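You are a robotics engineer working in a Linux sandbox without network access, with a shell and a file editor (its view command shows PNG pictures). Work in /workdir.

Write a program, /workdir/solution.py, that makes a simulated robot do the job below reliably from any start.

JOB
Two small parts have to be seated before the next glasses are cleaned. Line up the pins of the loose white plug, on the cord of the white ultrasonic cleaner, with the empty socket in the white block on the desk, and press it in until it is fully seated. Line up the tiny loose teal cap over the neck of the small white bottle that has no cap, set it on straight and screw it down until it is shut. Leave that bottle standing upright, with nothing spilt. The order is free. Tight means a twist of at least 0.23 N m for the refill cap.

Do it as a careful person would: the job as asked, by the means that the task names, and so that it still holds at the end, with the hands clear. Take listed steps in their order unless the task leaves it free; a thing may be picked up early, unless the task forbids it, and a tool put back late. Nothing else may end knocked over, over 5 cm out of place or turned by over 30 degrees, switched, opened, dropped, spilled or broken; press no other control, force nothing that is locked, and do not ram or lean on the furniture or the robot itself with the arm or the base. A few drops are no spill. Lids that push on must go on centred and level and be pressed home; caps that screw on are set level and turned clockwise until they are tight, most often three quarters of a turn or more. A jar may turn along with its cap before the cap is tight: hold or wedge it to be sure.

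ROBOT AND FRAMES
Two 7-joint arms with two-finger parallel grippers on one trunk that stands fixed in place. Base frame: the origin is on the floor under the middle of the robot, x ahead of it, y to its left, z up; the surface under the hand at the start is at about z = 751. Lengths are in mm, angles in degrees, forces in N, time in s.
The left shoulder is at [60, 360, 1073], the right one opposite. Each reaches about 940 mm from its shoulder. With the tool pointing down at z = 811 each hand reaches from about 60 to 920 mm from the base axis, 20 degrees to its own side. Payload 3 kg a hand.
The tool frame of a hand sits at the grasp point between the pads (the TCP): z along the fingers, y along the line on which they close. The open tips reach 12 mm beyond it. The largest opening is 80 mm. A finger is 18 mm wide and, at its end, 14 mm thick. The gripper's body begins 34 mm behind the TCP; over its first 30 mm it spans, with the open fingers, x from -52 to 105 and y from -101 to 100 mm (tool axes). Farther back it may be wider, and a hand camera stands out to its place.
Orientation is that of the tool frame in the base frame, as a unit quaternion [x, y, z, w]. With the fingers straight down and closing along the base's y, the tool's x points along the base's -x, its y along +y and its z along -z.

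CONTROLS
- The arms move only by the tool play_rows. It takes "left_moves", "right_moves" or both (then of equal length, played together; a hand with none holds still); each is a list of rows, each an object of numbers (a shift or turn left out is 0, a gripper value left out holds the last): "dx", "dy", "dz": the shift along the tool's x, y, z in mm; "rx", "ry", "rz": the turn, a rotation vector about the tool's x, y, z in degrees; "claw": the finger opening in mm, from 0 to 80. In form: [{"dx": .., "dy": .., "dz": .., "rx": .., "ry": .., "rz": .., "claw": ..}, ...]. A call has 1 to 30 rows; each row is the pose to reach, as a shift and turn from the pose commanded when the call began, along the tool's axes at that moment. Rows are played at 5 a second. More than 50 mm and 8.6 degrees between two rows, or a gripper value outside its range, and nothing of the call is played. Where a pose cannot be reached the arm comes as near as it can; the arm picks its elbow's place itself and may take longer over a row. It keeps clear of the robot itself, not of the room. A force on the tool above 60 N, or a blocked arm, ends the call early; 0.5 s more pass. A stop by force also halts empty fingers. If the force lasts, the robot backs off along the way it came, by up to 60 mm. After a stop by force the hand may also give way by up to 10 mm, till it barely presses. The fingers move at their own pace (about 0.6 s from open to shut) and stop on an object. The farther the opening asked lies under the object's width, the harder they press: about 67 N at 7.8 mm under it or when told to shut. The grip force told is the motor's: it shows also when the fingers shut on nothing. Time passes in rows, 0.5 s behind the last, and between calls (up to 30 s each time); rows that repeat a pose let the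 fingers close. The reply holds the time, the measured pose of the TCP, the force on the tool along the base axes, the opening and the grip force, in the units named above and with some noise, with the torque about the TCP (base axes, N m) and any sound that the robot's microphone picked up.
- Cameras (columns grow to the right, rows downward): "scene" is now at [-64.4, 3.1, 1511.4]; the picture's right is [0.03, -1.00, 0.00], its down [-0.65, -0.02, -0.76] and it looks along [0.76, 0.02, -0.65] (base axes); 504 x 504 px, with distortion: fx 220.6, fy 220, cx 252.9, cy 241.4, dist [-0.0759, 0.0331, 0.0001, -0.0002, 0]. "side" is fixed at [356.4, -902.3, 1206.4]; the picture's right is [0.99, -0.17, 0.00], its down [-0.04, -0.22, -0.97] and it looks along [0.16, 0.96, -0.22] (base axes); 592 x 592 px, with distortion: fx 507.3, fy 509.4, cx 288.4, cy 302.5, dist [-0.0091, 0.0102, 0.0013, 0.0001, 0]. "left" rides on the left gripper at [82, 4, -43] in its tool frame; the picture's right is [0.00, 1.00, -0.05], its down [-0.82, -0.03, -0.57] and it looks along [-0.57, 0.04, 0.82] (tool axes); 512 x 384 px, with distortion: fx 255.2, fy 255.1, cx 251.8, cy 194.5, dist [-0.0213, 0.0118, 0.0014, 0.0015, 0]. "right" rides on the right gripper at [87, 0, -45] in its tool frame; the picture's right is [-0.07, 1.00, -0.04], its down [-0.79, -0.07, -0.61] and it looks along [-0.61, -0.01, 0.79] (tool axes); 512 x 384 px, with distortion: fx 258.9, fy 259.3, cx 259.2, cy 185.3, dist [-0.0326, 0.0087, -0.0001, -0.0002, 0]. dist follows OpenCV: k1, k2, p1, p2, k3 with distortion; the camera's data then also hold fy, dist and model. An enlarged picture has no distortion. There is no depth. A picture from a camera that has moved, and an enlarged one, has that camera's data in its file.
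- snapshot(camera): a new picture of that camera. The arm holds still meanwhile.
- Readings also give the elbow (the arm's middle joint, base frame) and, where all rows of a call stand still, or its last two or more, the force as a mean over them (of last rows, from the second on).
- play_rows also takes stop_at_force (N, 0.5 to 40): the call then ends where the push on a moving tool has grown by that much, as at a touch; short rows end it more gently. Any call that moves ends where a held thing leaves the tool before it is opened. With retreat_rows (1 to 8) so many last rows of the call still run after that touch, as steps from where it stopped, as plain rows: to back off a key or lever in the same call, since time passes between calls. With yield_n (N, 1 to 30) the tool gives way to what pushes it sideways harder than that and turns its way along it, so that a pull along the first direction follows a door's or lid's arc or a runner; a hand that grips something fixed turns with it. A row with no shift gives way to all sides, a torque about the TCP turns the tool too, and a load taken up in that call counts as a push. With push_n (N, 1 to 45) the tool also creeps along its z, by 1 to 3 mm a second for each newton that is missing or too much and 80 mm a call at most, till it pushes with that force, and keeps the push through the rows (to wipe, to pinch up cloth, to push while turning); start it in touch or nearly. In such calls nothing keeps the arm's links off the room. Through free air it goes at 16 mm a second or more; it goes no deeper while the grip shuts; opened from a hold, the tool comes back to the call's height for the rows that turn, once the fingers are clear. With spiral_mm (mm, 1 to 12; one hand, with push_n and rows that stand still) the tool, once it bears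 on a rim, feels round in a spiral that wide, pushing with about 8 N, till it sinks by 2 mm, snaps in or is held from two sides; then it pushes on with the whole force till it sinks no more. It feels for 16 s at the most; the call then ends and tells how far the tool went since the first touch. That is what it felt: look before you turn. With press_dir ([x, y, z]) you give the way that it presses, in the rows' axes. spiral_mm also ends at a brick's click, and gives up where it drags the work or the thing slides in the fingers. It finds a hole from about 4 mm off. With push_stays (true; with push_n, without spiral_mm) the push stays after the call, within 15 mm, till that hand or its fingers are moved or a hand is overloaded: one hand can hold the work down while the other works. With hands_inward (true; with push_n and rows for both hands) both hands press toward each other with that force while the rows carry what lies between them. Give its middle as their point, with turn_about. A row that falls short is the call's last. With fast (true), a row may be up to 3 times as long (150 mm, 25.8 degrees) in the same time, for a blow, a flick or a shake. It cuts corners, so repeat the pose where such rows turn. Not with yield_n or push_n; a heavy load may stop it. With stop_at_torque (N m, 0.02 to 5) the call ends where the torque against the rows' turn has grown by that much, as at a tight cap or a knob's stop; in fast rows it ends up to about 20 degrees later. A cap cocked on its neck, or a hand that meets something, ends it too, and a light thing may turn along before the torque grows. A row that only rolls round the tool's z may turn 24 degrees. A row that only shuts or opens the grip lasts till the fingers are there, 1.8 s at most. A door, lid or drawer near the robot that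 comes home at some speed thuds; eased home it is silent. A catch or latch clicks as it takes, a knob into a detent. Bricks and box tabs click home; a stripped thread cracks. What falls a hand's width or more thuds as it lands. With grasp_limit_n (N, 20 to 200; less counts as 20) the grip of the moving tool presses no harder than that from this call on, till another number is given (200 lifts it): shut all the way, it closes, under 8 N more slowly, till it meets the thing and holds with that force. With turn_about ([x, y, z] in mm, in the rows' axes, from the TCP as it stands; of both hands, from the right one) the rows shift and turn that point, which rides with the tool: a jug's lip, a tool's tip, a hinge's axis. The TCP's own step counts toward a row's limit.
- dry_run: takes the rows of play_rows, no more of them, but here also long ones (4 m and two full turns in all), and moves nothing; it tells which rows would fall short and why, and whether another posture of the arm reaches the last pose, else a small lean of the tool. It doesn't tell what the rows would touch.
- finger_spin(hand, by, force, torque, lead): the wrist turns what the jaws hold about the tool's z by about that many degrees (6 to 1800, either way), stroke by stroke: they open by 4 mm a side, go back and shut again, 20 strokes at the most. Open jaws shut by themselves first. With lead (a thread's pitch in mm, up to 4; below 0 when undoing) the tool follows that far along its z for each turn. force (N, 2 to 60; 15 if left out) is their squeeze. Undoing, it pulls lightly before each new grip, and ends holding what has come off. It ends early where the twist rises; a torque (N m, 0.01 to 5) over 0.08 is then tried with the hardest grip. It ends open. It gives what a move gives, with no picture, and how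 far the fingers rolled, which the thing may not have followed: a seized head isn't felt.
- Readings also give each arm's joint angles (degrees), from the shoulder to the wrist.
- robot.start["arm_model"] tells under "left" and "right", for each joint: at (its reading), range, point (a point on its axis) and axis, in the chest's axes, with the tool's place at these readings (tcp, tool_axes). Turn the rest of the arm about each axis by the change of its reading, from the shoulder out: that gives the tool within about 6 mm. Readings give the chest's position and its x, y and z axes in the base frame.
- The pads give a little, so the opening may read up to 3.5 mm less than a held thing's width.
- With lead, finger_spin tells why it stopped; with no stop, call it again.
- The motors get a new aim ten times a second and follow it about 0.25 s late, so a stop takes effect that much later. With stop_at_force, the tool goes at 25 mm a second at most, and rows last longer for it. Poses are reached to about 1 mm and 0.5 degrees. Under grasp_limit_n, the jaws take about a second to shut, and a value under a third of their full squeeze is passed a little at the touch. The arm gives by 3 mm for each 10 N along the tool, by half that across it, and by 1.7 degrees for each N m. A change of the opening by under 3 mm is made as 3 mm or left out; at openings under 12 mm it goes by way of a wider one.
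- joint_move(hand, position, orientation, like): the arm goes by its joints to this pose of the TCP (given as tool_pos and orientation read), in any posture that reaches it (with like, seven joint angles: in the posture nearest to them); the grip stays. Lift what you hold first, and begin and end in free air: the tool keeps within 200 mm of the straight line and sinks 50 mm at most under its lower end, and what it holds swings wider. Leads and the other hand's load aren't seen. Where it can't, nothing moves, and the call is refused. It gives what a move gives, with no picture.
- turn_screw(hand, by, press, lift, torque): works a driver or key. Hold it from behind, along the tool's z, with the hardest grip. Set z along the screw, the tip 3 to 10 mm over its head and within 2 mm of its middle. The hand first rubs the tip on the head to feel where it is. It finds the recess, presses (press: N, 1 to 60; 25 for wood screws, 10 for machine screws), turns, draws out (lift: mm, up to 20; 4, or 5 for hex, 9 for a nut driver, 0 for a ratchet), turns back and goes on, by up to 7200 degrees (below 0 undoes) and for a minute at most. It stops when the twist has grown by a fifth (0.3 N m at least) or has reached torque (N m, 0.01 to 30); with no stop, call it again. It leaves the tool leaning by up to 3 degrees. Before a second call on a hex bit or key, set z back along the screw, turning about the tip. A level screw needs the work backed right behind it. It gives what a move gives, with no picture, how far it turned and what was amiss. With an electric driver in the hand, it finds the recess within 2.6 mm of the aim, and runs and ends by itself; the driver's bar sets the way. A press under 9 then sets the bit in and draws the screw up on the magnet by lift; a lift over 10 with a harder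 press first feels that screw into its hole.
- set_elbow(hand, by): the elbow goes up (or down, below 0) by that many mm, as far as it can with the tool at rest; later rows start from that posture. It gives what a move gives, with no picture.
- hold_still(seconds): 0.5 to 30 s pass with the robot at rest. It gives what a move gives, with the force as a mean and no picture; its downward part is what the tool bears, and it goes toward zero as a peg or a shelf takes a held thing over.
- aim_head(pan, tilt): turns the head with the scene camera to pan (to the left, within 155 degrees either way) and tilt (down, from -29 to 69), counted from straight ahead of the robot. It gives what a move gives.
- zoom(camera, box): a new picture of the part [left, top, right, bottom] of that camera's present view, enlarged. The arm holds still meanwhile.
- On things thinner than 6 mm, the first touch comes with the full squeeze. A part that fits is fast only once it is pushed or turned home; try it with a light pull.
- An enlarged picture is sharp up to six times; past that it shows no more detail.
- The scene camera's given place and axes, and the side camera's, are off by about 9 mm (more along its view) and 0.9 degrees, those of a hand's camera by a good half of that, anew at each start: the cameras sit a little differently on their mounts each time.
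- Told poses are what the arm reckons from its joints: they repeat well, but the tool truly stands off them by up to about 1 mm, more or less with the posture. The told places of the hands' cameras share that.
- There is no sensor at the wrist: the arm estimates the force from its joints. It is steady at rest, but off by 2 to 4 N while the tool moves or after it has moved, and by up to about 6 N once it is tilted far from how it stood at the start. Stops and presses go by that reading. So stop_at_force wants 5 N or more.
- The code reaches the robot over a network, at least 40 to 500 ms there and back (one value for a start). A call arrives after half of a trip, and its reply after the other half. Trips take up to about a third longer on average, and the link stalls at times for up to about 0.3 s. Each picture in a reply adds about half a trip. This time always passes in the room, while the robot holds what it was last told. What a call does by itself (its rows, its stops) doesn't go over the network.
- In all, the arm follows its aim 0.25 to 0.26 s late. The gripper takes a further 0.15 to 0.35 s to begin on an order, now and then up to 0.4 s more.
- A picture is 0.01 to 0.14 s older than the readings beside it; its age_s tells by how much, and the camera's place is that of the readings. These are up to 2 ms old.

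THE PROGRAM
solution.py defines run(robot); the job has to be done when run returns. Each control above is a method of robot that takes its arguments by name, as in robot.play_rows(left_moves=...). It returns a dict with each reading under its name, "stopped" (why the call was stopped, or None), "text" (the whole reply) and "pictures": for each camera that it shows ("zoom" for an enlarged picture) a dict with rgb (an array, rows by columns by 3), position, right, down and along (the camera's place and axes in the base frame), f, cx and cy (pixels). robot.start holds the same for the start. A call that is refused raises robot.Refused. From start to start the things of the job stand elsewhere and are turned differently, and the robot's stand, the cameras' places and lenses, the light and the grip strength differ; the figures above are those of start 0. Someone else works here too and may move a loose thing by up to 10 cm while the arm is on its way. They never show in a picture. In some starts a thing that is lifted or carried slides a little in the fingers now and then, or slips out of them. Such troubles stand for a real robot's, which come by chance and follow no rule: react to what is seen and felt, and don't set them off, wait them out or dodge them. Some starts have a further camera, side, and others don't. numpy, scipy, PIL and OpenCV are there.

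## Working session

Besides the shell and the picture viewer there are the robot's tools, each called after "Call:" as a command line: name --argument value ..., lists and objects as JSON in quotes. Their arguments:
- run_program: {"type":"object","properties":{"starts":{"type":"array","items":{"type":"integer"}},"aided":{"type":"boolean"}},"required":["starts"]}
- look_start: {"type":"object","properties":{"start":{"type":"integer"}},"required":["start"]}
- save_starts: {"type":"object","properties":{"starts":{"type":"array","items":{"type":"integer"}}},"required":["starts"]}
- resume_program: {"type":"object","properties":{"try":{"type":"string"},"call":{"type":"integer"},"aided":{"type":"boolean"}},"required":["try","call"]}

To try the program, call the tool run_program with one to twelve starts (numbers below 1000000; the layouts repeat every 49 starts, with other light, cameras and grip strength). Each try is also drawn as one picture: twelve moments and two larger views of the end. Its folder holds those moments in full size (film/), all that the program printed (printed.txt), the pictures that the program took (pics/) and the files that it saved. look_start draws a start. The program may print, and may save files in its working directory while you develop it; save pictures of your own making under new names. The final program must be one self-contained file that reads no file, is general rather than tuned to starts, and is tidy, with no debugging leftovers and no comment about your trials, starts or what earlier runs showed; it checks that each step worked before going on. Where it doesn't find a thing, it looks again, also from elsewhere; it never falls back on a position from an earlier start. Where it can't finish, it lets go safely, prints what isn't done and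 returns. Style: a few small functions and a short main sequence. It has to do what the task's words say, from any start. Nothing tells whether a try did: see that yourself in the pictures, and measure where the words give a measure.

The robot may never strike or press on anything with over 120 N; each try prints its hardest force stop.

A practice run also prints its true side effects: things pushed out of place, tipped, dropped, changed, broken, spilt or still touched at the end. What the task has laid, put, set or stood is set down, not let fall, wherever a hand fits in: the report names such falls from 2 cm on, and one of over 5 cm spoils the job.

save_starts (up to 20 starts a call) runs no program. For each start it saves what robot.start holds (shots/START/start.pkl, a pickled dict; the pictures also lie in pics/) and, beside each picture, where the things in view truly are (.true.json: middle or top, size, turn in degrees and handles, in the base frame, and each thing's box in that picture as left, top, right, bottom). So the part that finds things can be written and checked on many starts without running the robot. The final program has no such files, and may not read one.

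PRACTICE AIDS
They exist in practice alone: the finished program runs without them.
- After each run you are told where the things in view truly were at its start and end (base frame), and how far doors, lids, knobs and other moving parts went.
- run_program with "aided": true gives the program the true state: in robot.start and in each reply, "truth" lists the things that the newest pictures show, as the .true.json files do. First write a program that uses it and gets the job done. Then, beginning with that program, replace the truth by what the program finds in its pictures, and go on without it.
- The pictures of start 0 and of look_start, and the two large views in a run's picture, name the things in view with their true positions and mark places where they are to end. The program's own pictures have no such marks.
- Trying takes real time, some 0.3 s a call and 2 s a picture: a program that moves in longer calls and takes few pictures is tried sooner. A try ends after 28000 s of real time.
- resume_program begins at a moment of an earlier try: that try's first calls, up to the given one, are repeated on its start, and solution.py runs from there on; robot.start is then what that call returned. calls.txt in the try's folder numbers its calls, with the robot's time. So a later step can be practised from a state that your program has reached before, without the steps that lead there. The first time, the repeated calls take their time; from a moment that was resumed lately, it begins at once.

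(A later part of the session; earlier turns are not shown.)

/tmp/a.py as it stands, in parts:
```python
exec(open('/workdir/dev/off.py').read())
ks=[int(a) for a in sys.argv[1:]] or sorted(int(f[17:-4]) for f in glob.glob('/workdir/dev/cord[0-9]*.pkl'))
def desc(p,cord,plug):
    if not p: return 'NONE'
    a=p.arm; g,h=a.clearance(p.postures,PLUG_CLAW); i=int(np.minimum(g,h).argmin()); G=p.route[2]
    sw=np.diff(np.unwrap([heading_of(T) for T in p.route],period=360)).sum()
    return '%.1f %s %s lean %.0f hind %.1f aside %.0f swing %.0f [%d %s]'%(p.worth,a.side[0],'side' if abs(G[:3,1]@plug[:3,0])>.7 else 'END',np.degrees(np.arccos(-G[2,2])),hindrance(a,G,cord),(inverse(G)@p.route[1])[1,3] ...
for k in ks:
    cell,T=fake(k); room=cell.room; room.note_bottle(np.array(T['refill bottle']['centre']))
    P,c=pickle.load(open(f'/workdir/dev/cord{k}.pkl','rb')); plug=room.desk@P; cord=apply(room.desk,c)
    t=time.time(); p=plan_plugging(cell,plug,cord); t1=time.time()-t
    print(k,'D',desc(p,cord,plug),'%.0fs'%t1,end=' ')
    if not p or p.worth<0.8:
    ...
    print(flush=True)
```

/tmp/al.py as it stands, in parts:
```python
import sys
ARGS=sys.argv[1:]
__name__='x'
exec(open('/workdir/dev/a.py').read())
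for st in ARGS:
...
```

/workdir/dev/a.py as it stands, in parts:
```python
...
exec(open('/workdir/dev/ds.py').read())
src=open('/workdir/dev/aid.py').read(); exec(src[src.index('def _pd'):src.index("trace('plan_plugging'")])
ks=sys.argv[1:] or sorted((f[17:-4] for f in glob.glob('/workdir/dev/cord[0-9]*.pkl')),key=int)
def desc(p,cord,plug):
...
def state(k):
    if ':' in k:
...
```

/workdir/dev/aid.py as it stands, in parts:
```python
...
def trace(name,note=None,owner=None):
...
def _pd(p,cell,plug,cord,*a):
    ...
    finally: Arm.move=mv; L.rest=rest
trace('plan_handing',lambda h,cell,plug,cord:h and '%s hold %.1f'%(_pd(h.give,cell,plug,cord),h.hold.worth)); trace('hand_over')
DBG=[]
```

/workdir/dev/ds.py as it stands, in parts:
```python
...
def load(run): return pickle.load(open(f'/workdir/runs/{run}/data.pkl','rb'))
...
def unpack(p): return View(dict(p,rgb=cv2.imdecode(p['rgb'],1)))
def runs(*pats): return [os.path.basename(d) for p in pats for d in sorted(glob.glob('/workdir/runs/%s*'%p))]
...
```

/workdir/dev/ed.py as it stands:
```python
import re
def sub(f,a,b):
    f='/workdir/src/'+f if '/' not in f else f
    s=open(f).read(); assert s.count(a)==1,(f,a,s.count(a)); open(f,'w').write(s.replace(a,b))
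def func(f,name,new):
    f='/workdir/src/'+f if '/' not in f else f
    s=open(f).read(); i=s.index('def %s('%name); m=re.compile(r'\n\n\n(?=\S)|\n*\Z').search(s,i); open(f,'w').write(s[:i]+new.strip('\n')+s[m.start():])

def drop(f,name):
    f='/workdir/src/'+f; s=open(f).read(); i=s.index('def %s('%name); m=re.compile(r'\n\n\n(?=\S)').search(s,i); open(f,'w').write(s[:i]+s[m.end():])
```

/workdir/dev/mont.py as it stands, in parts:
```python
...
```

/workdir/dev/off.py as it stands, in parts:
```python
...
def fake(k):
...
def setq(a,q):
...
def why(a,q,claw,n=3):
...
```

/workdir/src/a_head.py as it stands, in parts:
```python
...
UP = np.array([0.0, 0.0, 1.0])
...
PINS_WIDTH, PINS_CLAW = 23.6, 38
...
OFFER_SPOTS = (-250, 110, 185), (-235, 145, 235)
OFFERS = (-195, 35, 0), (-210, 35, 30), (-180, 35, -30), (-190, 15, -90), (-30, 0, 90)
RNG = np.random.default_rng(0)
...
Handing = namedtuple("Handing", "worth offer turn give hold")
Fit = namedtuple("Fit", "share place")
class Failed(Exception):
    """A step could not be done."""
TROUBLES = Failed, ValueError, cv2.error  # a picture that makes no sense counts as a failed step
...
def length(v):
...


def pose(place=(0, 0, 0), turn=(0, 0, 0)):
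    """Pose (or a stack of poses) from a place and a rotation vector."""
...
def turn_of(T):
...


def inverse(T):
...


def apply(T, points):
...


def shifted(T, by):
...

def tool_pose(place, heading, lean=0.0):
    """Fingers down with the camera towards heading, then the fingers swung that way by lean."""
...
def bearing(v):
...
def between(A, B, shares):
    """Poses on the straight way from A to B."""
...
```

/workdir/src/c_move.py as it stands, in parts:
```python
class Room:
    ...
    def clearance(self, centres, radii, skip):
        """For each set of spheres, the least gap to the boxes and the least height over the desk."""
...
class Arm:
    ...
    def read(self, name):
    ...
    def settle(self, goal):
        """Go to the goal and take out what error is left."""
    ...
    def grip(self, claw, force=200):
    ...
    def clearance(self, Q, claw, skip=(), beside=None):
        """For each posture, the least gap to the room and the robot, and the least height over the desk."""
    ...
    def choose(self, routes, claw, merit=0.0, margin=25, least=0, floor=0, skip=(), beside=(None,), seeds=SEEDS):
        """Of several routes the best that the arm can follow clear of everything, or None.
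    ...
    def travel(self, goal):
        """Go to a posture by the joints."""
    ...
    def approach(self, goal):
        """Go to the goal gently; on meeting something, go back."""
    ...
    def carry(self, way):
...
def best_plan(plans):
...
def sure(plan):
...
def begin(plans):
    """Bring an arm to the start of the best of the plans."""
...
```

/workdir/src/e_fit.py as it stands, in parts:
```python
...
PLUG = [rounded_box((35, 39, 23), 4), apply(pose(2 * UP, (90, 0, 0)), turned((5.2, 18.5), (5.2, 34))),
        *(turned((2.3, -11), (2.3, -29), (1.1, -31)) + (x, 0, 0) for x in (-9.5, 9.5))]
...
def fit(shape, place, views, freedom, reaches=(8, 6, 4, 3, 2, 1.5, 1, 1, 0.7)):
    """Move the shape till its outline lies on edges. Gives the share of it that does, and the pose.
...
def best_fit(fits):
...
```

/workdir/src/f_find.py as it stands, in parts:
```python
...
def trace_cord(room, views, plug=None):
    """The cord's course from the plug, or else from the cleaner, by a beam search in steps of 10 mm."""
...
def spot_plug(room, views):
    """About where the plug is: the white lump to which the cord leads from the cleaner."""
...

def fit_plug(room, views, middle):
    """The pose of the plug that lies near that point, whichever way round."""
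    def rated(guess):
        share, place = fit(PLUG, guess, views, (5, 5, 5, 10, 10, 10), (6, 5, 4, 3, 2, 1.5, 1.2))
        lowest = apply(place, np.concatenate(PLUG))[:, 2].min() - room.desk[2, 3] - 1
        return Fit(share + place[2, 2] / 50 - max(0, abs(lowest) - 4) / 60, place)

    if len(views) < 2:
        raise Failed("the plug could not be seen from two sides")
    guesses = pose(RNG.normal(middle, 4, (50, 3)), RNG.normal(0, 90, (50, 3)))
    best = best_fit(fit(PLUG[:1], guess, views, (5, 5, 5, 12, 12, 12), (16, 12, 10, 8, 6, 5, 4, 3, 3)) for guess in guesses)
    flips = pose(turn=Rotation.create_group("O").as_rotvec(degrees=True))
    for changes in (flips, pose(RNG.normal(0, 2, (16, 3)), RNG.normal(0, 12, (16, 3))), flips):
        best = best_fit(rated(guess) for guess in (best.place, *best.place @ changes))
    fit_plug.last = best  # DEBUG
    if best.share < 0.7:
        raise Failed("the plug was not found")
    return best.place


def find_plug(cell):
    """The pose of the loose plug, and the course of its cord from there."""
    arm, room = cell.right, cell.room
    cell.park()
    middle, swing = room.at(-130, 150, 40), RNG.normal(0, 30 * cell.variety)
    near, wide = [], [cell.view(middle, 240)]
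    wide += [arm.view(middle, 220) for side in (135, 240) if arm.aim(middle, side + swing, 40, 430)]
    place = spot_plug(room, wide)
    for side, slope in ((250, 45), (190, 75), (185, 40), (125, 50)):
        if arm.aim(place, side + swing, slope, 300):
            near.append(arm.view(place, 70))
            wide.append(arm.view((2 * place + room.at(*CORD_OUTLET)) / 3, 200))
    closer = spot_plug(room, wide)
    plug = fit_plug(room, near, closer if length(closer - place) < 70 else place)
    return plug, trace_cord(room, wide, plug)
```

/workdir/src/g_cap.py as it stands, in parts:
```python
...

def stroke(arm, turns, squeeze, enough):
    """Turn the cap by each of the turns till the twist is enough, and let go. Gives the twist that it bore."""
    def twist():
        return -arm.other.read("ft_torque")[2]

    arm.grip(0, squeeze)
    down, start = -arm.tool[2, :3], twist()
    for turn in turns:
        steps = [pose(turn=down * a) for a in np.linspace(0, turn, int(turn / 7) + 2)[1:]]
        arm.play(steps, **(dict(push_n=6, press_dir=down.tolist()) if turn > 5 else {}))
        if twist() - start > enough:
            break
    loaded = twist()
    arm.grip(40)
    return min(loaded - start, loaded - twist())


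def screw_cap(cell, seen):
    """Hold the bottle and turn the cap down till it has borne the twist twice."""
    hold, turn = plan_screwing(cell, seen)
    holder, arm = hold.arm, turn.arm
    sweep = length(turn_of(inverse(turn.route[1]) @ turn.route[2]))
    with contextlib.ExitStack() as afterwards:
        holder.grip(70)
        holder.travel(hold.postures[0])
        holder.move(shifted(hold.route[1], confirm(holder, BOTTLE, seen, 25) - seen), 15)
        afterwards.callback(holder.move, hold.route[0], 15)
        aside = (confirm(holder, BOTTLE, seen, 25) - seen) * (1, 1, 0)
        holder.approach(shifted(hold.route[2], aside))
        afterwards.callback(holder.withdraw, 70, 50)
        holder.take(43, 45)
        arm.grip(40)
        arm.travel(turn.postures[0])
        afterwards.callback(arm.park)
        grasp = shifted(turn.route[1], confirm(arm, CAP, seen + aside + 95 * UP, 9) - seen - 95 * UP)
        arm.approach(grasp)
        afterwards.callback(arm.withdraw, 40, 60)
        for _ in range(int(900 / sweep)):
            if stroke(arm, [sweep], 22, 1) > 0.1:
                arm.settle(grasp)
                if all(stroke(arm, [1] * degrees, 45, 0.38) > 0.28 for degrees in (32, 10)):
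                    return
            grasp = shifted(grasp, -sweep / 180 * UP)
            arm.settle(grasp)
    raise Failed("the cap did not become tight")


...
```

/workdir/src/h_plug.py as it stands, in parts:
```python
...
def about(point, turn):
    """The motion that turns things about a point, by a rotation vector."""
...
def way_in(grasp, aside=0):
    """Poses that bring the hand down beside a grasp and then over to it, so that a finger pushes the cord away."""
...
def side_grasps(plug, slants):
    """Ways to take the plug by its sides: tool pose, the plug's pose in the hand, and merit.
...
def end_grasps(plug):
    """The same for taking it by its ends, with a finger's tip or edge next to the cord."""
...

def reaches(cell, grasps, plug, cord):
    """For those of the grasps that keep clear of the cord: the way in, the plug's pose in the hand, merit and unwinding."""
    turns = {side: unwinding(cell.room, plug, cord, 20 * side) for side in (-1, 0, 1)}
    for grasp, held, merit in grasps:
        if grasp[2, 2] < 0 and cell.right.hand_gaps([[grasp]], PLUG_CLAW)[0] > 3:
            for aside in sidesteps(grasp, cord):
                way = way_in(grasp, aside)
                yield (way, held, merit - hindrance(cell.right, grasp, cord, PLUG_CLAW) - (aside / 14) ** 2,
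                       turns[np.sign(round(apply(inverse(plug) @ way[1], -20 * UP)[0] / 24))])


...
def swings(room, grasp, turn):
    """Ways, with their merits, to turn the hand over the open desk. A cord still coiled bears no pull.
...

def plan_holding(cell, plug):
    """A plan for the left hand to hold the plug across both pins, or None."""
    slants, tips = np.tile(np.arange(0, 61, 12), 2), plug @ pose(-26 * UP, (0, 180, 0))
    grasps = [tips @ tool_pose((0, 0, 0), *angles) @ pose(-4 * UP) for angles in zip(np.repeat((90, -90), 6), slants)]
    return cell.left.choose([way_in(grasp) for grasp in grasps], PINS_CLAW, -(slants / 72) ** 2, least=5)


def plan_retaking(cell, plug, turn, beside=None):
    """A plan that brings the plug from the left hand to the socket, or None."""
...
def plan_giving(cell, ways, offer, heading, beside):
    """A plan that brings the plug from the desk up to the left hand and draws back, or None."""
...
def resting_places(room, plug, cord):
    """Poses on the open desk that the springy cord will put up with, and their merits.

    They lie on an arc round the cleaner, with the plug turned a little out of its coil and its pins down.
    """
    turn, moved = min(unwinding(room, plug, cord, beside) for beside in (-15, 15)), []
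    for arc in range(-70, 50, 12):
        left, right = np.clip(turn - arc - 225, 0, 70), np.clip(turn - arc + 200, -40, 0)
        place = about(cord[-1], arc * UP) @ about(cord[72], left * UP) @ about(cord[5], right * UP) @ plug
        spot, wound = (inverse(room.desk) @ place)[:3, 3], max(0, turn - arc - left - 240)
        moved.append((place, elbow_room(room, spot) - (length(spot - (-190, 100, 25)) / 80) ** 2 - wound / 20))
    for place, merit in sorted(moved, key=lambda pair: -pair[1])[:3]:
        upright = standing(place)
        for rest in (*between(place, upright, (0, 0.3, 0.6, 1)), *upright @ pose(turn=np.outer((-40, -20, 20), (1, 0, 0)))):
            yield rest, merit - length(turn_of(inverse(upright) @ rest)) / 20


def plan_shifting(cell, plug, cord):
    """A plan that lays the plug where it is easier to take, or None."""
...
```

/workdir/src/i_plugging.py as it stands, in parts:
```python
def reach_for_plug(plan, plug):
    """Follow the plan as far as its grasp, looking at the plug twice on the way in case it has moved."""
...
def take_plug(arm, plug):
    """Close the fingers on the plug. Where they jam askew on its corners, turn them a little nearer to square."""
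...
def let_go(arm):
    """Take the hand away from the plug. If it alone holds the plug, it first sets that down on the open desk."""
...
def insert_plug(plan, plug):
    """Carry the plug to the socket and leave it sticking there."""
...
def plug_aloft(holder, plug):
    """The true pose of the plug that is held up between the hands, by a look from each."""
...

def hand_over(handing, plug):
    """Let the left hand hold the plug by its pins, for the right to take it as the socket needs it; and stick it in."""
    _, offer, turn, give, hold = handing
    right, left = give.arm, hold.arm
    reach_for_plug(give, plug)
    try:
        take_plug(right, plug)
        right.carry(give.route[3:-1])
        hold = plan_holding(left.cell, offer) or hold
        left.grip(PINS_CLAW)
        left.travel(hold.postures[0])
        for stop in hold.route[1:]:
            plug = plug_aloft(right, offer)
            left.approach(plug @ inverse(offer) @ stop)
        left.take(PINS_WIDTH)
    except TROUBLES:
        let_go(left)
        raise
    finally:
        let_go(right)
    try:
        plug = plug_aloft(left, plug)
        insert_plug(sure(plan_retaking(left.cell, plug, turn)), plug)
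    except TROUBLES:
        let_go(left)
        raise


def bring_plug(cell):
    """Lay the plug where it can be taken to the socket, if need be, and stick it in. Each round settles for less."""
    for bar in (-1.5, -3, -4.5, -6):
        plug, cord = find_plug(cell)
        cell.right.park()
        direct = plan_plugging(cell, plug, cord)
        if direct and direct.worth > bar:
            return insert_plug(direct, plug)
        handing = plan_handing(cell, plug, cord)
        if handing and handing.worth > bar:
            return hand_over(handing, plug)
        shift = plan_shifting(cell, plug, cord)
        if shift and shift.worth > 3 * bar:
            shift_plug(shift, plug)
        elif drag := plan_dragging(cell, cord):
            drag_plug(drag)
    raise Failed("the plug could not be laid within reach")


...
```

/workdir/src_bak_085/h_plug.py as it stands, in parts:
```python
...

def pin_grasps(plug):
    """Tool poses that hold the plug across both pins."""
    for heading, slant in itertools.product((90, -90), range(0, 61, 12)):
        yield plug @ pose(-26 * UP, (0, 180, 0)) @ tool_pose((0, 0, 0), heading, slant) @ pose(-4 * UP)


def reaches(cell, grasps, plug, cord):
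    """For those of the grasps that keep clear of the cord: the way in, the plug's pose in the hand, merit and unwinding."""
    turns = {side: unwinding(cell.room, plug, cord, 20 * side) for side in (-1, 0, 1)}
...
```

```bash
cd /workdir && python - <<'E'
exec(open('dev/ed.py').read())
func('f_find.py','fit_plug','''
def fit_plug(room, views, middle, spread):
    """The fit of the plug that lies about that near to the point, whichever way round."""
    def rated(guess):
        share, place = fit(PLUG, guess, views, (5, 5, 5, 10, 10, 10), (6, 5, 4, 3, 2, 1.5, 1.2))
        lowest = apply(place, np.concatenate(PLUG))[:, 2].min() - room.desk[2, 3] - 1
        return Fit(share + place[2, 2] / 50 - max(0, abs(lowest) - 4) / 60, place)

    guesses = pose(RNG.normal(middle, spread, (50, 3)), RNG.normal(0, 90, (50, 3)))
    best = best_fit(fit(PLUG[:1], guess, views, (5, 5, 5, 12, 12, 12), (16, 12, 10, 8, 6, 5, 4, 3, 3)) for guess in guesses)
    flips = pose(turn=Rotation.create_group("O").as_rotvec(degrees=True))
    for changes in (flips, pose(RNG.normal(0, 2, (16, 3)), RNG.normal(0, 12, (16, 3))), flips):
        best = best_fit(rated(guess) for guess in (best.place, *best.place @ changes))
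    fit_plug.last = best  # DEBUG
    return best
''')
sub('f_find.py','''    closer = spot_plug(room, wide)
    plug = fit_plug(room, near, closer if length(closer - place) < 70 else place)
    return plug, trace_cord(room, wide, plug)
''','''    if len(near) < 2:
        raise Failed("the plug could not be seen from two sides")
    closer, fits = spot_plug(room, wide), []
    for around, spread, enough in ((closer if length(closer - place) < 70 else place, 4, 0.84), (place, 9, 0.8), (place, 12, 0.7)):
        fits.append(fit_plug(room, near, around, spread))
        share, plug = best_fit(fits)
        if share > enough:
            return plug, trace_cord(room, wide, plug)
    raise Failed("the plug was not found")
''')
sub('h_plug.py','''        for rest in (*between(place, upright, (0, 0.3, 0.6, 1)), *upright @ pose(turn=np.outer((-40, -20, 20), (1, 0, 0)))):
''','''        rolled = place @ pose(turn=np.outer((-100, -85, 85, 100), (0, 1, 0))) if plug[2, 2] < -0.5 else []
        pitched = upright @ pose(turn=np.outer((-40, -20, 20), (1, 0, 0)))
        for rest in (*between(place, upright, (0, 0.3, 0.6, 1)), *rolled, *pitched):
''')
sub('g_cap.py','''            if stroke(arm, [sweep], 22, 1) > 0.1:
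                arm.settle(grasp)
                if all(stroke(arm, [1] * degrees, 45, 0.38) > 0.28 for degrees in (32, 10)):
                    return
            grasp = shifted(grasp, -sweep / 180 * UP)
            arm.settle(grasp)
''','''            if stroke(arm, grasp, [sweep], 22) > 0.1 and all(stroke(arm, grasp, [1] * 32, 45) > 0.28 for _ in range(2)):
                return
            grasp = shifted(grasp, -sweep / 180 * UP)
''')
sub('g_cap.py','''def stroke(arm, turns, squeeze, enough):
    """Turn the cap by each of the turns till the twist is enough, and let go. Gives the twist that it bore."""''','''def stroke(arm, grasp, turns, squeeze):
    """Take the cap, turn it by each of the turns till the twist is ample, and let go. Gives the twist that it bore."""''')
sub('g_cap.py','''    arm.grip(0, squeeze)
''','''    arm.settle(grasp)
    arm.grip(0, squeeze)
''')
sub('g_cap.py','> enough:','> 0.38:')
E
cat > /tmp/e.py <<'E'
__name__='x'
exec(open('/workdir/dev/a.py').read())
for i in (2,3,5,8):
    cell,plug,cord=state('091_start556:%d'%i); t=time.time()
    p=plan_shifting(cell,plug,cord)
    print(i,desc(p,cord,plug),(p.route[-2]@inverse(p.route[2])@plug)[:3,2],p.route[-2][:3,2],'%.0fs'%(time.time()-t),flush=True)
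cell,plug,cord=state('091_start556:0'); a=cell.right; q=np.array([ 56.,  91., -72.,  86., -23., -29., -79.]); setq(a,q)
print(a.clearance(q[None],44),why(a,q,44),a.kin.low,a.kin.high,a.tool)
E
python /tmp/e.py; grep -E "^   #2[4-9][0-9] " runs/091_start519/long.txt | grep push_n | cut -c1-170;  python -c "
import pickle
for s in (519,536,557,561):
  D=pickle.load(open('runs/091_start%d/data.pkl'%s,'rb'))
  last=999;o=[]
  for t in D['truth']['refill cap']:
    if abs(t['yaw']-last)>8: o.append((int(t['centre'][2]),int(t['yaw']),t['tilt'])); last=t['yaw']
  print(s,o)
"
```

```text
2 -6.4 r {side l7 r-180 h0.0 a0 w14} [5 floor#0:32] [-0.23  0.   -0.97] [ 0.12 -0.   -0.99] 1s
3 -6.3 r {side l1 r-180 h0.0 a-0 w2} [5 floor#0:31] [-0.17 -0.02 -0.99] [ 0.01 -0.02 -1.  ] 1s
5 -6.3 r {side l1 r-180 h0.0 a-0 w2} [5 floor#1:31] [-0.19  0.04 -0.98] [-0.02  0.01 -1.  ] 1s
8 -6.3 r {END l48 r-132 h0.0 a-0 w-20} [2 floor#20:15] [-0.3  -0.74 -0.6 ] [-0.01 -0.09 -1.  ] 1s
(array([58.48]), array([47.89])) floor#18:48 shelf end#22:58 block#22:77 [-164.  -99. -164.   35. -164.  -33. -209.] [164.  99. 164. 174. 164. 179. 119.] [[   0.45   -0.      0.89  836.14]
 [   0.     -1.     -0.   -168.25]
 [   0.89    0.     -0.45  815.21]
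 [   0.      0.      0.      1.  ]]
   #255 play_ l 368.2 [428.6, 162.5, 857.9] F [0.0, 4.4, 3.5] Tz 0.48 -0.26 gap 25.0 18.1 [ 14.  36.  11. 106.   4. 100.  10.] {'push_n': 6} 
   #260 play_ l 377.7 [429.2, 162.8, 857.8] F [0.4, -0.3, 6.5] Tz 0.3 -0.15 gap 25.0 17.4 [ 13.  36.  12. 106.   4. 100.  10.] {'push_n': 6} 
   #267 play_ l 390.2 [428.7, 162.3, 857.9] F [0.4, 4.2, 6.5] Tz 0.46 -0.07 gap 25.0 17.5 [ 13.  37.  12. 105.   4. 100.  10.] {'push_n': 6} 
   #274 play_ l 402.5 [428.7, 162.8, 857.3] F [-0.7, 3.2, 6.8] Tz 0.3 -0.17 gap 24.8 18.0 [ 13.  37.  12. 106.   3. 100.  10.] {'push_n': 6} 
   #281 play_ l 414.5 [429.3, 162.6, 856.9] F [0.8, 1.2, 4.0] Tz 0.1 -0.38 gap 24.8 17.8 [ 12.  37.  13. 106.   4. 100.  10.] {'push_n': 6} 
   #288 play_ l 426.3 [429.5, 162.2, 856.9] F [-1.4, 3.8, 6.9] Tz 0.46 -0.24 gap 24.6 17.4 [ 12.  37.  13. 105.   3. 100.  11.] {'push_n': 6} 
   #295 play_ l 438.2 [429.2, 162.5, 856.5] F [-2.4, 3.6, 5.8] Tz 0.29 -0.26 gap 24.8 17.5 [ 12.  37.  13. 106.   3. 100.  11.] {'push_n': 6} 
519 [(756, -47, 0), (852, -103, 1), (852, -162, 0), (851, 138, 1), (851, 78, 1), (850, 18, 0), (850, -41, 1), (849, -101, 1), (849, -161, 0), (848, 139, 0)]
536 [(757, -88, 0), (881, -72, 0), (853, -102, 0), (853, -111, 0), (853, -120, 0), (853, -129, 0), (853, -162, 1), (852, 169, 0), (852, 139, 1), (852, 109, 1), (852, 79, 1), (851, 49, 1), (851, 19, 1), (851, -11, 1), (851, -41, 1), (850, -70, 0), (850, -100, 1), (850, -130, 1), (850, -160, 1), (849, 170, 1), (849, 140, 1), (849, 110, 1)]
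557 [(750, -114, 0), (874, -125, 0), (854, -116, 0), (885, -125, 0), (863, -137, 18), (846, -165, 0), (846, 165, 0), (846, 135, 0), (845, 105, 0), (845, 74, 0), (845, 45, 0), (845, 15, 0), (844, -14, 0), (844, -45, 0), (844, -77, 0), (844, -107, 0), (843, -136, 0), (843, -172, 0), (843, 158, 0), (843, 133, 0), (842, 98, 0), (842, 68, 0), (842, 45, 0)]
561 [(761, -119, 0), (874, -108, 18), (857, -139, 0), (857, -172, 0), (857, 158, 0), (857, 130, 0), (856, 100, 0), (856, 69, 0), (856, 39, 0), (856, 10, 0), (855, -20, 0), (855, -50, 0), (855, -80, 0), (855, -110, 0), (854, -140, 0), (854, -170, 0), (854, 160, 0), (854, 130, 0), (853, 100, 0), (853, 71, 0)]
```

```bash
cd /workdir && cat dev/al.py; cat dev/ih.py; python dev/al.py 091_start556; grep -E "^   #2(7[5-9]|8[0-9]|9[0-9]) " runs/091_start556/long.txt | cut -c1-170
```

```text
exec(open('/workdir/dev/ds.py').read())
ims=[]
for r in runs(*sys.argv[1:]):
    for i,e in enumerate(load(r).get('aloft',[])):
        for p in e['views']:
            v=unpack(p); ims.append(label(cv2.resize(draw(v,PLUG,e['seen']),(320,240)),r[9:]+':%d'%i))
sheet(ims,int(os.environ.get('C',4)))
# ih.py RUN...: in-hand fits against the truth
exec(open('/workdir/dev/ds.py').read())
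def recs(*pats):
    for r in runs(*pats):
        try: D=load(r); H=D['hand']
        except Exception: continue
        for i,e in enumerate(H):
            if e.get('truth') and 'tool' in e: yield r,i,e
def err(P,t):
    yaw=bearing(P[:3,0]); d=(yaw-t['yaw']+90)%180-90
    return np.r_[d,np.degrees(np.arccos(P[2,2]))-t['tilt'],apply(P,(0,0,-9.5))-t['centre']]
if __name__=='__main__':
    ims=[]
    for r,i,e in recs(*sys.argv[1:]):
        t=e['truth']; v=unpack(e['view'])
        print(r[:3],r[9:],i,'gap',e['gap'],'plan',err(e['plug'],t).round(),'seen',err(e['seen'],t).round(),t['size'],apply(inverse(e['seen']),v.pose[:3,3]).round())
        ims.append(label(cv2.resize(draw(v,PLUG,e['seen'],45),(220,220),interpolation=cv2.INTER_AREA),r[9:]+':%d %.0f'%(i,err(e['seen'],t)[0])))
    sheet(ims,8)
   #275 play_ l 422.6 [697.7, -47.8, 926.7] F [0.7, 3.9, -0.6] Tz 0.33 0.0 gap 23.1 36.3 [-13.  53.  47.  99. 122.  39.  93.]  
   #276 play_ r 424.6 [685.3, -76.8, 944.7] F [0.4, 1.7, 0.9] Tz 0.45 -0.17 gap 56.0 0.1 [  9.  25.  15. 112.  96.  25.  54.]  
   #277 play_ r 426.7 [643.6, -144.7, 1002.0] F [0.2, 1.9, 0.7] Tz 0.51 -0.12 gap 56.0 0.1 [  4.  10.  13. 126.  90.  32.  60.]  
   #278 zoom left
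   #279 zoom right
   #280 joint r 429.8 [683.3, -278.4, 1023.7] F [0.4, 2.1, 0.0] Tz 0.51 -0.13 gap 56.0 0.1 [-12.   9.  14. 124.  87.  39.  47.]  
   #281 joint r 430.9 [698.3, -399.5, 1035.1] F [0.0, 0.7, 1.0] Tz 0.5 -0.23 gap 56.0 0.1 [-28.  12.  16. 120.  82.  46.  30.]  
   #282 joint r 432.6 [714.3, -470.7, 1008.7] F [0.2, 2.4, 1.5] Tz 0.55 -0.1 gap 56.0 0.0 [-46.  26.  28. 108.  68.  58. -10.]  
   #283 joint r 434.2 [726.0, -373.6, 963.7] F [0.9, 1.7, 1.2] Tz 0.51 0.02 gap 56.0 0.1 [-50.  44.  41.  99.  54.  66. -46.]  
   #284 joint r 436.6 [701.3, -258.8, 945.1] F [0.6, 1.2, 0.1] Tz 0.52 0.0 gap 56.0 0.0 [-49.  60.  52.  94.  42.  72. -83.]  
   #285 joint r 438.6 [672.5, -189.6, 947.8] F [0.6, 1.1, -0.4] Tz 0.51 -0.01 gap 56.0 0.0 [ -47.   72.   60.   90.   32.   79. -136.]  
   #286 joint r 440.7 [723.7, -180.7, 922.7] F [0.3, 0.2, 0.2] Tz 0.42 0.02 gap 56.0 0.1 [ -39.   80.   62.   73.   20.   81. -197.]  
   #287 play_ r 441.9 [723.7, -180.7, 922.7] F [0.5, 0.5, 0.3] Tz 0.41 0.03 gap 52.1 0.2 [ -39.   80.   62.   73.   20.   81. -197.]  
   #288 zoom right
   #289 play_ r 442.7 [723.9, -179.4, 923.9] F [0.2, 0.1, 0.5] Tz 0.42 -0.03 gap 52.1 0.0 [ -39.   80.   62.   73.   20.   81. -197.]  
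   #290 joint r 444.6 [647.1, -202.6, 978.5] F [1.6, 2.1, 0.4] Tz 0.43 0.15 gap 52.1 0.0 [ -49.   62.   56.   98.   44.   82. -178.]  
   #291 joint r 446.5 [578.9, -243.0, 1009.4] F [1.1, 1.8, 0.4] Tz 0.44 0.08 gap 52.1 0.1 [ -45.   30.   43.  110.   43.   87. -144.]  
   #292 joint r 448.1 [522.7, -236.5, 1073.2] F [2.0, 2.2, -0.5] Tz 0.45 0.21 gap 52.1 0.0 [ -28.    8.   33.  110.   23.   95. -107.]  
   #293 joint r 450.0 [453.8, -263.6, 1125.4] F [1.6, 1.6, 0.5] Tz 0.52 0.13 gap 52.1 0.2 [-12.  -9.  22. 118.   7.  99. -63.]  
   #294 joint r 452.3 [426.2, -367.3, 1156.3] F [1.8, 1.9, 0.7] Tz 0.51 0.08 gap 52.1 0.0 [ -6. -24.   4. 128.   0.  92. -31.]  
   #295 joint r 453.4 [400.4, -479.7, 1199.8] F [0.2, 1.3, -0.4] Tz 0.55 0.02 gap 52.1 0.1 [-10. -36.  -7. 134.  -4.  82. -15.]  
   #296 play_ l 457.2 [669.6, -59.4, 860.1] F [0.4, -0.7, 1.4] Tz 0.18 -0.01 gap 22.8 36.1 [21. 44. 13. 92. 32. 34. 94.]  
   #297 play_ l 461.2 [669.8, -59.1, 789.6] F [-0.3, -0.7, 1.1] Tz 0.1 0.02 gap 22.8 36.1 [21. 52. 13. 89. 33. 30. 90.] {'stop_at_force': 7} ["stopped in row 17 (left han
   #298 play_ l 462.6 [669.9, -59.0, 789.6] F [0.3, -0.2, 0.6] Tz 0.04 0.0 gap 55.6 0.1 [21. 52. 13. 89. 33. 30. 90.]  
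   #299 play_ l 464.7 [669.5, -9.1, 875.9] F [-1.0, -0.5, 0.5] Tz 0.13 0.02 gap 55.6 0.2 [17. 38. 13. 98. 34. 35. 90.]  
```

View /tmp/m.png

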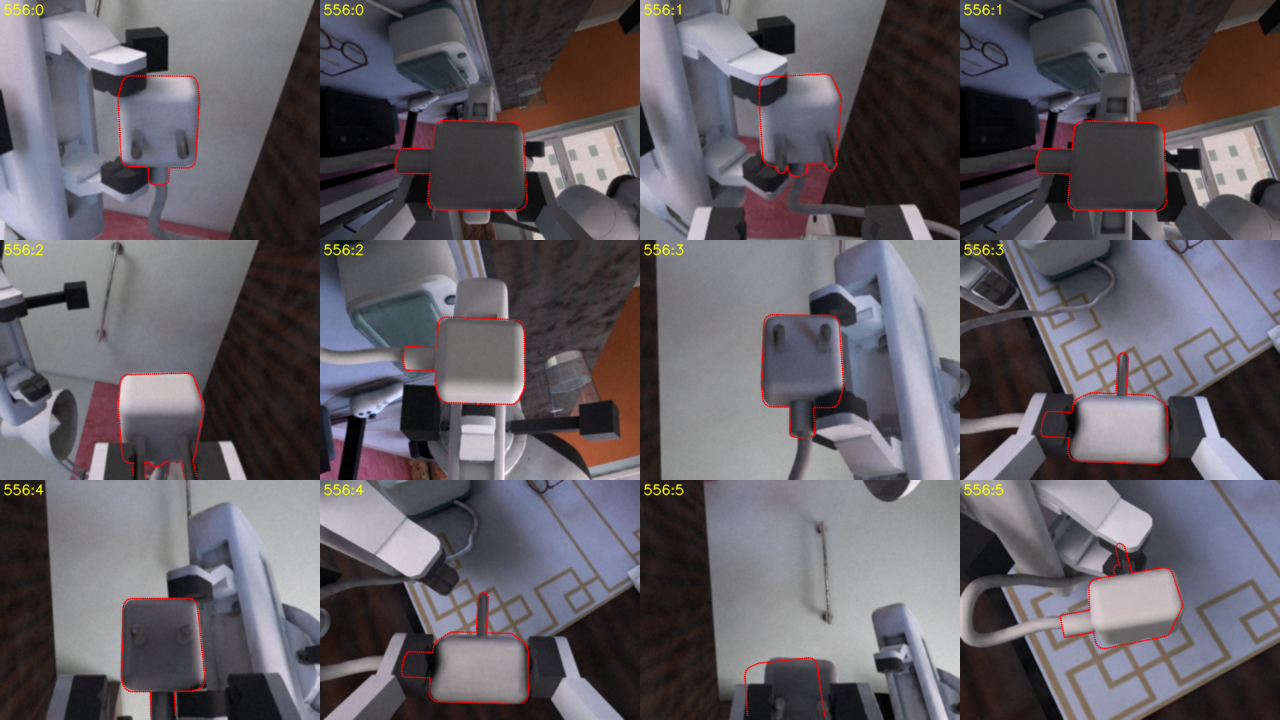

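```bash
cd /workdir && cat > dev/af.py <<'E'
exec(open('/workdir/dev/ds.py').read())
cell,_=fake(0)
def cur(views,plug,tool):
    def rated(slide, tip):
        guess = shifted(about(tool[:3, 3], tip * tool[:3, 1]) @ plug, -slide * UP)
        share, place = fit(PLUG, guess, views, (3, 3, 3, 5, 5, 5), (10, 7, 5, 4, 3, 2, 1.5, 1.5))
        return Fit(share - length(turn_of(inverse(plug) @ place)) / 200, place)
    return best_fit(rated(*change) for change in itertools.product((0, 12), (0, 20, -20)))
def new(views,plug,tool):
    def rated(guess):
        share, place = fit(PLUG, guess, views, (3, 3, 3, 5, 5, 5), (7, 5, 4, 3, 2, 1.5, 1.5))
        return Fit(share - length(turn_of(inverse(plug) @ place)) / 200, place)
    best=best_fit(rated(shifted(about(tool[:3, 3], tip * tool[:3, 1]) @ plug, -slide * UP)) for slide,tip in itertools.product((0,8,16),range(-30,31,10)))
    return best_fit([best,*map(rated,best.place@pose(RNG.normal(0,2,(12,3)),RNG.normal(0,8,(12,3))))])
R=[]
for r in runs('086','087','088','089','090','091'):
    try: A=load(r).get('aloft',[])
    except Exception: continue
    for i,e in enumerate(A):
        if not e['truth']: continue
        views=[unpack(p) for p in e['views']]
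        tools=[v.pose@inverse(a.mount) for v,a in zip(views,cell.arms)]
        tool=min(tools,key=lambda T:length(T[:3,3]-apply(e['plug'],-8*UP))); o=[]
        for f in (cur,new):
            s,P=f(views,e['plug'],tool); o+=[s,length(e['truth']['centre']-apply(P,-9.5*UP)),abs(np.degrees(np.arccos(P[2,2]))-e['truth']['tilt'])]
        R.append(o)
        if max(o[1],o[4])>2.5 or max(o[2],o[5])>6 or o[3]<.65: print(r,i,np.array(o),flush=True)
print(len(R),np.mean(R,0))
E
timeout 570 python dev/af.py
```

```text
086_start474 2 [0.73 2.74 7.67 0.75 2.27 2.75]
086_start485 2 [ 0.37 15.49  8.39  0.47 23.92  0.53]
089_start497 2 [0.78 2.36 0.96 0.81 3.14 2.17]
090_start525 2 [0.83 2.93 4.18 0.85 2.02 2.9 ]
091_start552 0 [0.87 1.13 6.83 0.87 1.22 6.97]
60 [0.84 1.4  1.85 0.85 1.53 1.54]
```

```bash
cd /workdir && python - <<'E'
exec(open('dev/ed.py').read())
sub('h_plug.py','''        rolled = place @ pose(turn=np.outer((-100, -85, 85, 100), (0, 1, 0))) if plug[2, 2] < -0.5 else []
''','')
sub('h_plug.py','*rolled, ','')
sub('h_plug.py','''def reaches(cell''','''def pin_grasps(plug):
    """The same for taking it across both pins."""
    for way_round, slant in itertools.product((90, -90), range(0, 61, 12)):
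        grip = pose(-26 * UP, (0, 180, 0)) @ tool_pose((0, 0, 0), way_round, slant) @ pose(-4 * UP)
        yield plug @ grip, inverse(grip), -(slant / 72) ** 2


def reaches(cell''')
func('h_plug.py','plan_holding','''
def plan_holding(cell, plug):
    """A plan for the left hand to take the plug by its pins from the right hand, or None."""
    grasps, _, merits = zip(*pin_grasps(plug))
    return cell.left.choose([way_in(grasp) for grasp in grasps], PINS_CLAW, merits, least=5)
''')
func('h_plug.py','plan_handing','''
def offers(room):
    """Poses in which the plug can change hands, with its heading and its roll in them."""
    for spot, (heading, pitch, roll) in itertools.product(OFFER_SPOTS, OFFERS):
        neck = room.desk @ pose(spot, (heading - 90) * UP) @ pose(turn=(pitch, 0, 0))
        yield neck @ pose((0, 30, 0), (0, roll, 0)), heading, roll


def plan_handing(cell, plug, cord):
    """Where the right hand can hold the plug up for the left, with the plans for both; or None."""
    ways = reaches(cell, (*side_grasps(plug, range(0, 360, 10)), *end_grasps(plug)), plug, cord)
    ways, found = sorted(ways, key=lambda way: -way[2]), []
    for offer, heading, roll in offers(cell.room):
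        twist = roll - bearing((plug[2, 2], -plug[2, 0]))
        hold = plan_holding(cell, offer)
        take = hold and plan_retaking(cell, offer, -heading, hold.postures[-1])
        if give := take and plan_giving(cell, ways, offer, heading, hold.postures[-1]):
            found.append(Handing(give.worth + hold.worth + take.worth - 4.5 - (twist / 75) ** 4, offer, -heading, give, hold))
        DBG.append((heading, 0, roll, [p and round(float(p.worth), 1) for p in (hold, take, give)]))  # DEBUG
    return best_plan(found)


def plan_lifting(cell, plug, cord):
    """The same for a plug that lies with its pins up, which the left hand takes straight from the desk."""
    ways, found = list(reaches(cell, pin_grasps(plug), plug, cord)), []
    for offer, heading, roll in offers(cell.room):
        routes, merits = [], []
        for way, held, merit, turn in ways if abs(roll) > 60 else ():
            for swing, ease in swings(cell.room, way[2], turn + heading):
                routes.append([*way, shifted(way[2], 20 * UP), *swing, offer @ inverse(held)])
                merits.append(merit + ease)
        hold = cell.left.choose(routes, 44, merits, margin=20, least=3)
        if take := hold and plan_retaking(cell, offer, -heading, hold.postures[-1]):
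            found.append(Handing(hold.worth + take.worth, offer, -heading, None, hold))
        DBG.append((heading, 0, roll, [p and round(float(p.worth), 1) for p in (hold, take)]))  # DEBUG
    return best_plan(found)
''')
func('i_plugging.py','hand_over','''
def pass_plug(handing, plug):
    """Hold the plug up for the left hand to take it by its pins. Gives its pose there."""
    _, offer, _, give, hold = handing
    right, left = give.arm, hold.arm
    reach_for_plug(give, plug)
    try:
        take_plug(right, plug)
        right.carry(give.route[3:-1])
        hold = plan_holding(left.cell, offer) or hold
        left.grip(PINS_CLAW)
        left.travel(hold.postures[0])
        for stop in hold.route[1:]:
            plug = plug_aloft(right, offer)
            left.approach(plug @ inverse(offer) @ stop)
        left.take(PINS_WIDTH)
        return plug
    except TROUBLES:
        let_go(left)
        raise
    finally:
        let_go(right)


def lift_plug(handing, plug):
    """Take the plug by its upturned pins and hold it up where the right hand sees it. Gives its pose there."""
    _, offer, turn, _, hold = handing
    left = hold.arm
    reach_for_plug(hold, plug)
    try:
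        left.take(PINS_WIDTH)
        left.carry(hold.route[3:])
        begin([plan_retaking(left.cell, offer, turn)])
        return offer
    except TROUBLES:
        let_go(left)
        raise


def hand_over(handing, plug):
    """Let the left hand hold the plug by its pins, for the right to take it as the socket needs it; and stick it in."""
    left, turn = handing.hold.arm, handing.turn
    plug = pass_plug(handing, plug) if handing.give else lift_plug(handing, plug)
    try:
        plug = plug_aloft(left, plug)
        begin([plan_retaking(left.cell, plug, turn)])
        plug = plug_aloft(left, plug)
        insert_plug(sure(plan_retaking(left.cell, plug, turn)), plug)
    except TROUBLES:
        let_go(left)
        raise
''')
sub('i_plugging.py','''        handing = plan_handing(cell, plug, cord)
''','''        handing = (plan_lifting if plug[2, 2] < -0.6 else plan_handing)(cell, plug, cord)
''')
s=open('dev/aid.py').read()
s=s.replace("; trace('hand_over')","; trace('hand_over'); trace('plan_lifting',lambda h,cell,plug,cord:h and '%s hold %.1f'%(_pd(h.hold,cell,plug,cord),h.hold.worth))")
open('dev/aid.py','w').write(s)
E
cat > /tmp/e.py <<'E'
__name__='x'
exec(open('/workdir/dev/a.py').read())
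for i in (2,3,5,8):
    cell,plug,cord=state('091_start556:%d'%i); t=time.time(); DBG=[]
    p=plan_lifting(cell,plug,cord)
    print(i,p and (p.worth,desc(p.hold,cord,plug)),[d for d in DBG if abs(d[2])>60],'%.0fs'%(time.time()-t),flush=True)
E
python /tmp/e.py; cat dev/t16.py
```

```text
2 (np.float64(4.264597737804648), '1.7 l {side^ l11 r180 h0.0 a0 w-165} [8 cleaner#27:29]') [(-190, 0, -90, [None, None]), (-30, 0, 90, [1.7, 2.5]), (-190, 0, -90, [None, None]), (-30, 0, 90, [0.3, 2.4])] 4s
3 (np.float64(4.337752690096828), '1.8 l {side l14 r180 h0.0 a0 w-180} [0 shelf end#22:21]') [(-190, 0, -90, [None, None]), (-30, 0, 90, [1.8, 2.5]), (-190, 0, -90, [None, None]), (-30, 0, 90, [0.3, 2.4])] 4s
5 (np.float64(4.314331334639114), '1.8 l {side^ l13 r180 h0.0 a0 w-168} [8 cleaner#27:29]') [(-190, 0, -90, [None, None]), (-30, 0, 90, [1.8, 2.5]), (-190, 0, -90, [None, None]), (-30, 0, 90, [0.3, 2.4])] 5s
8 (np.float64(4.322085107506658), '1.8 l {side^ l21 r180 h0.0 a0 w-176} [8 cleaner#27:29]') [(-190, 0, -90, [None, None]), (-30, 0, 90, [1.8, 2.5]), (-190, 0, -90, [None, None]), (-30, 0, 90, [0.3, 2.4])] 4s
def run(robot):
    cell=resumed(robot,DESK,CORR); cell.room.boxes['bottle']=BOTTLE0; cell.left.width=PINS_WIDTH
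    trace('choose',None,Arm)
    def go():
        let_go(cell.left); cell.park()
    attempt(go); finish(cell)
```

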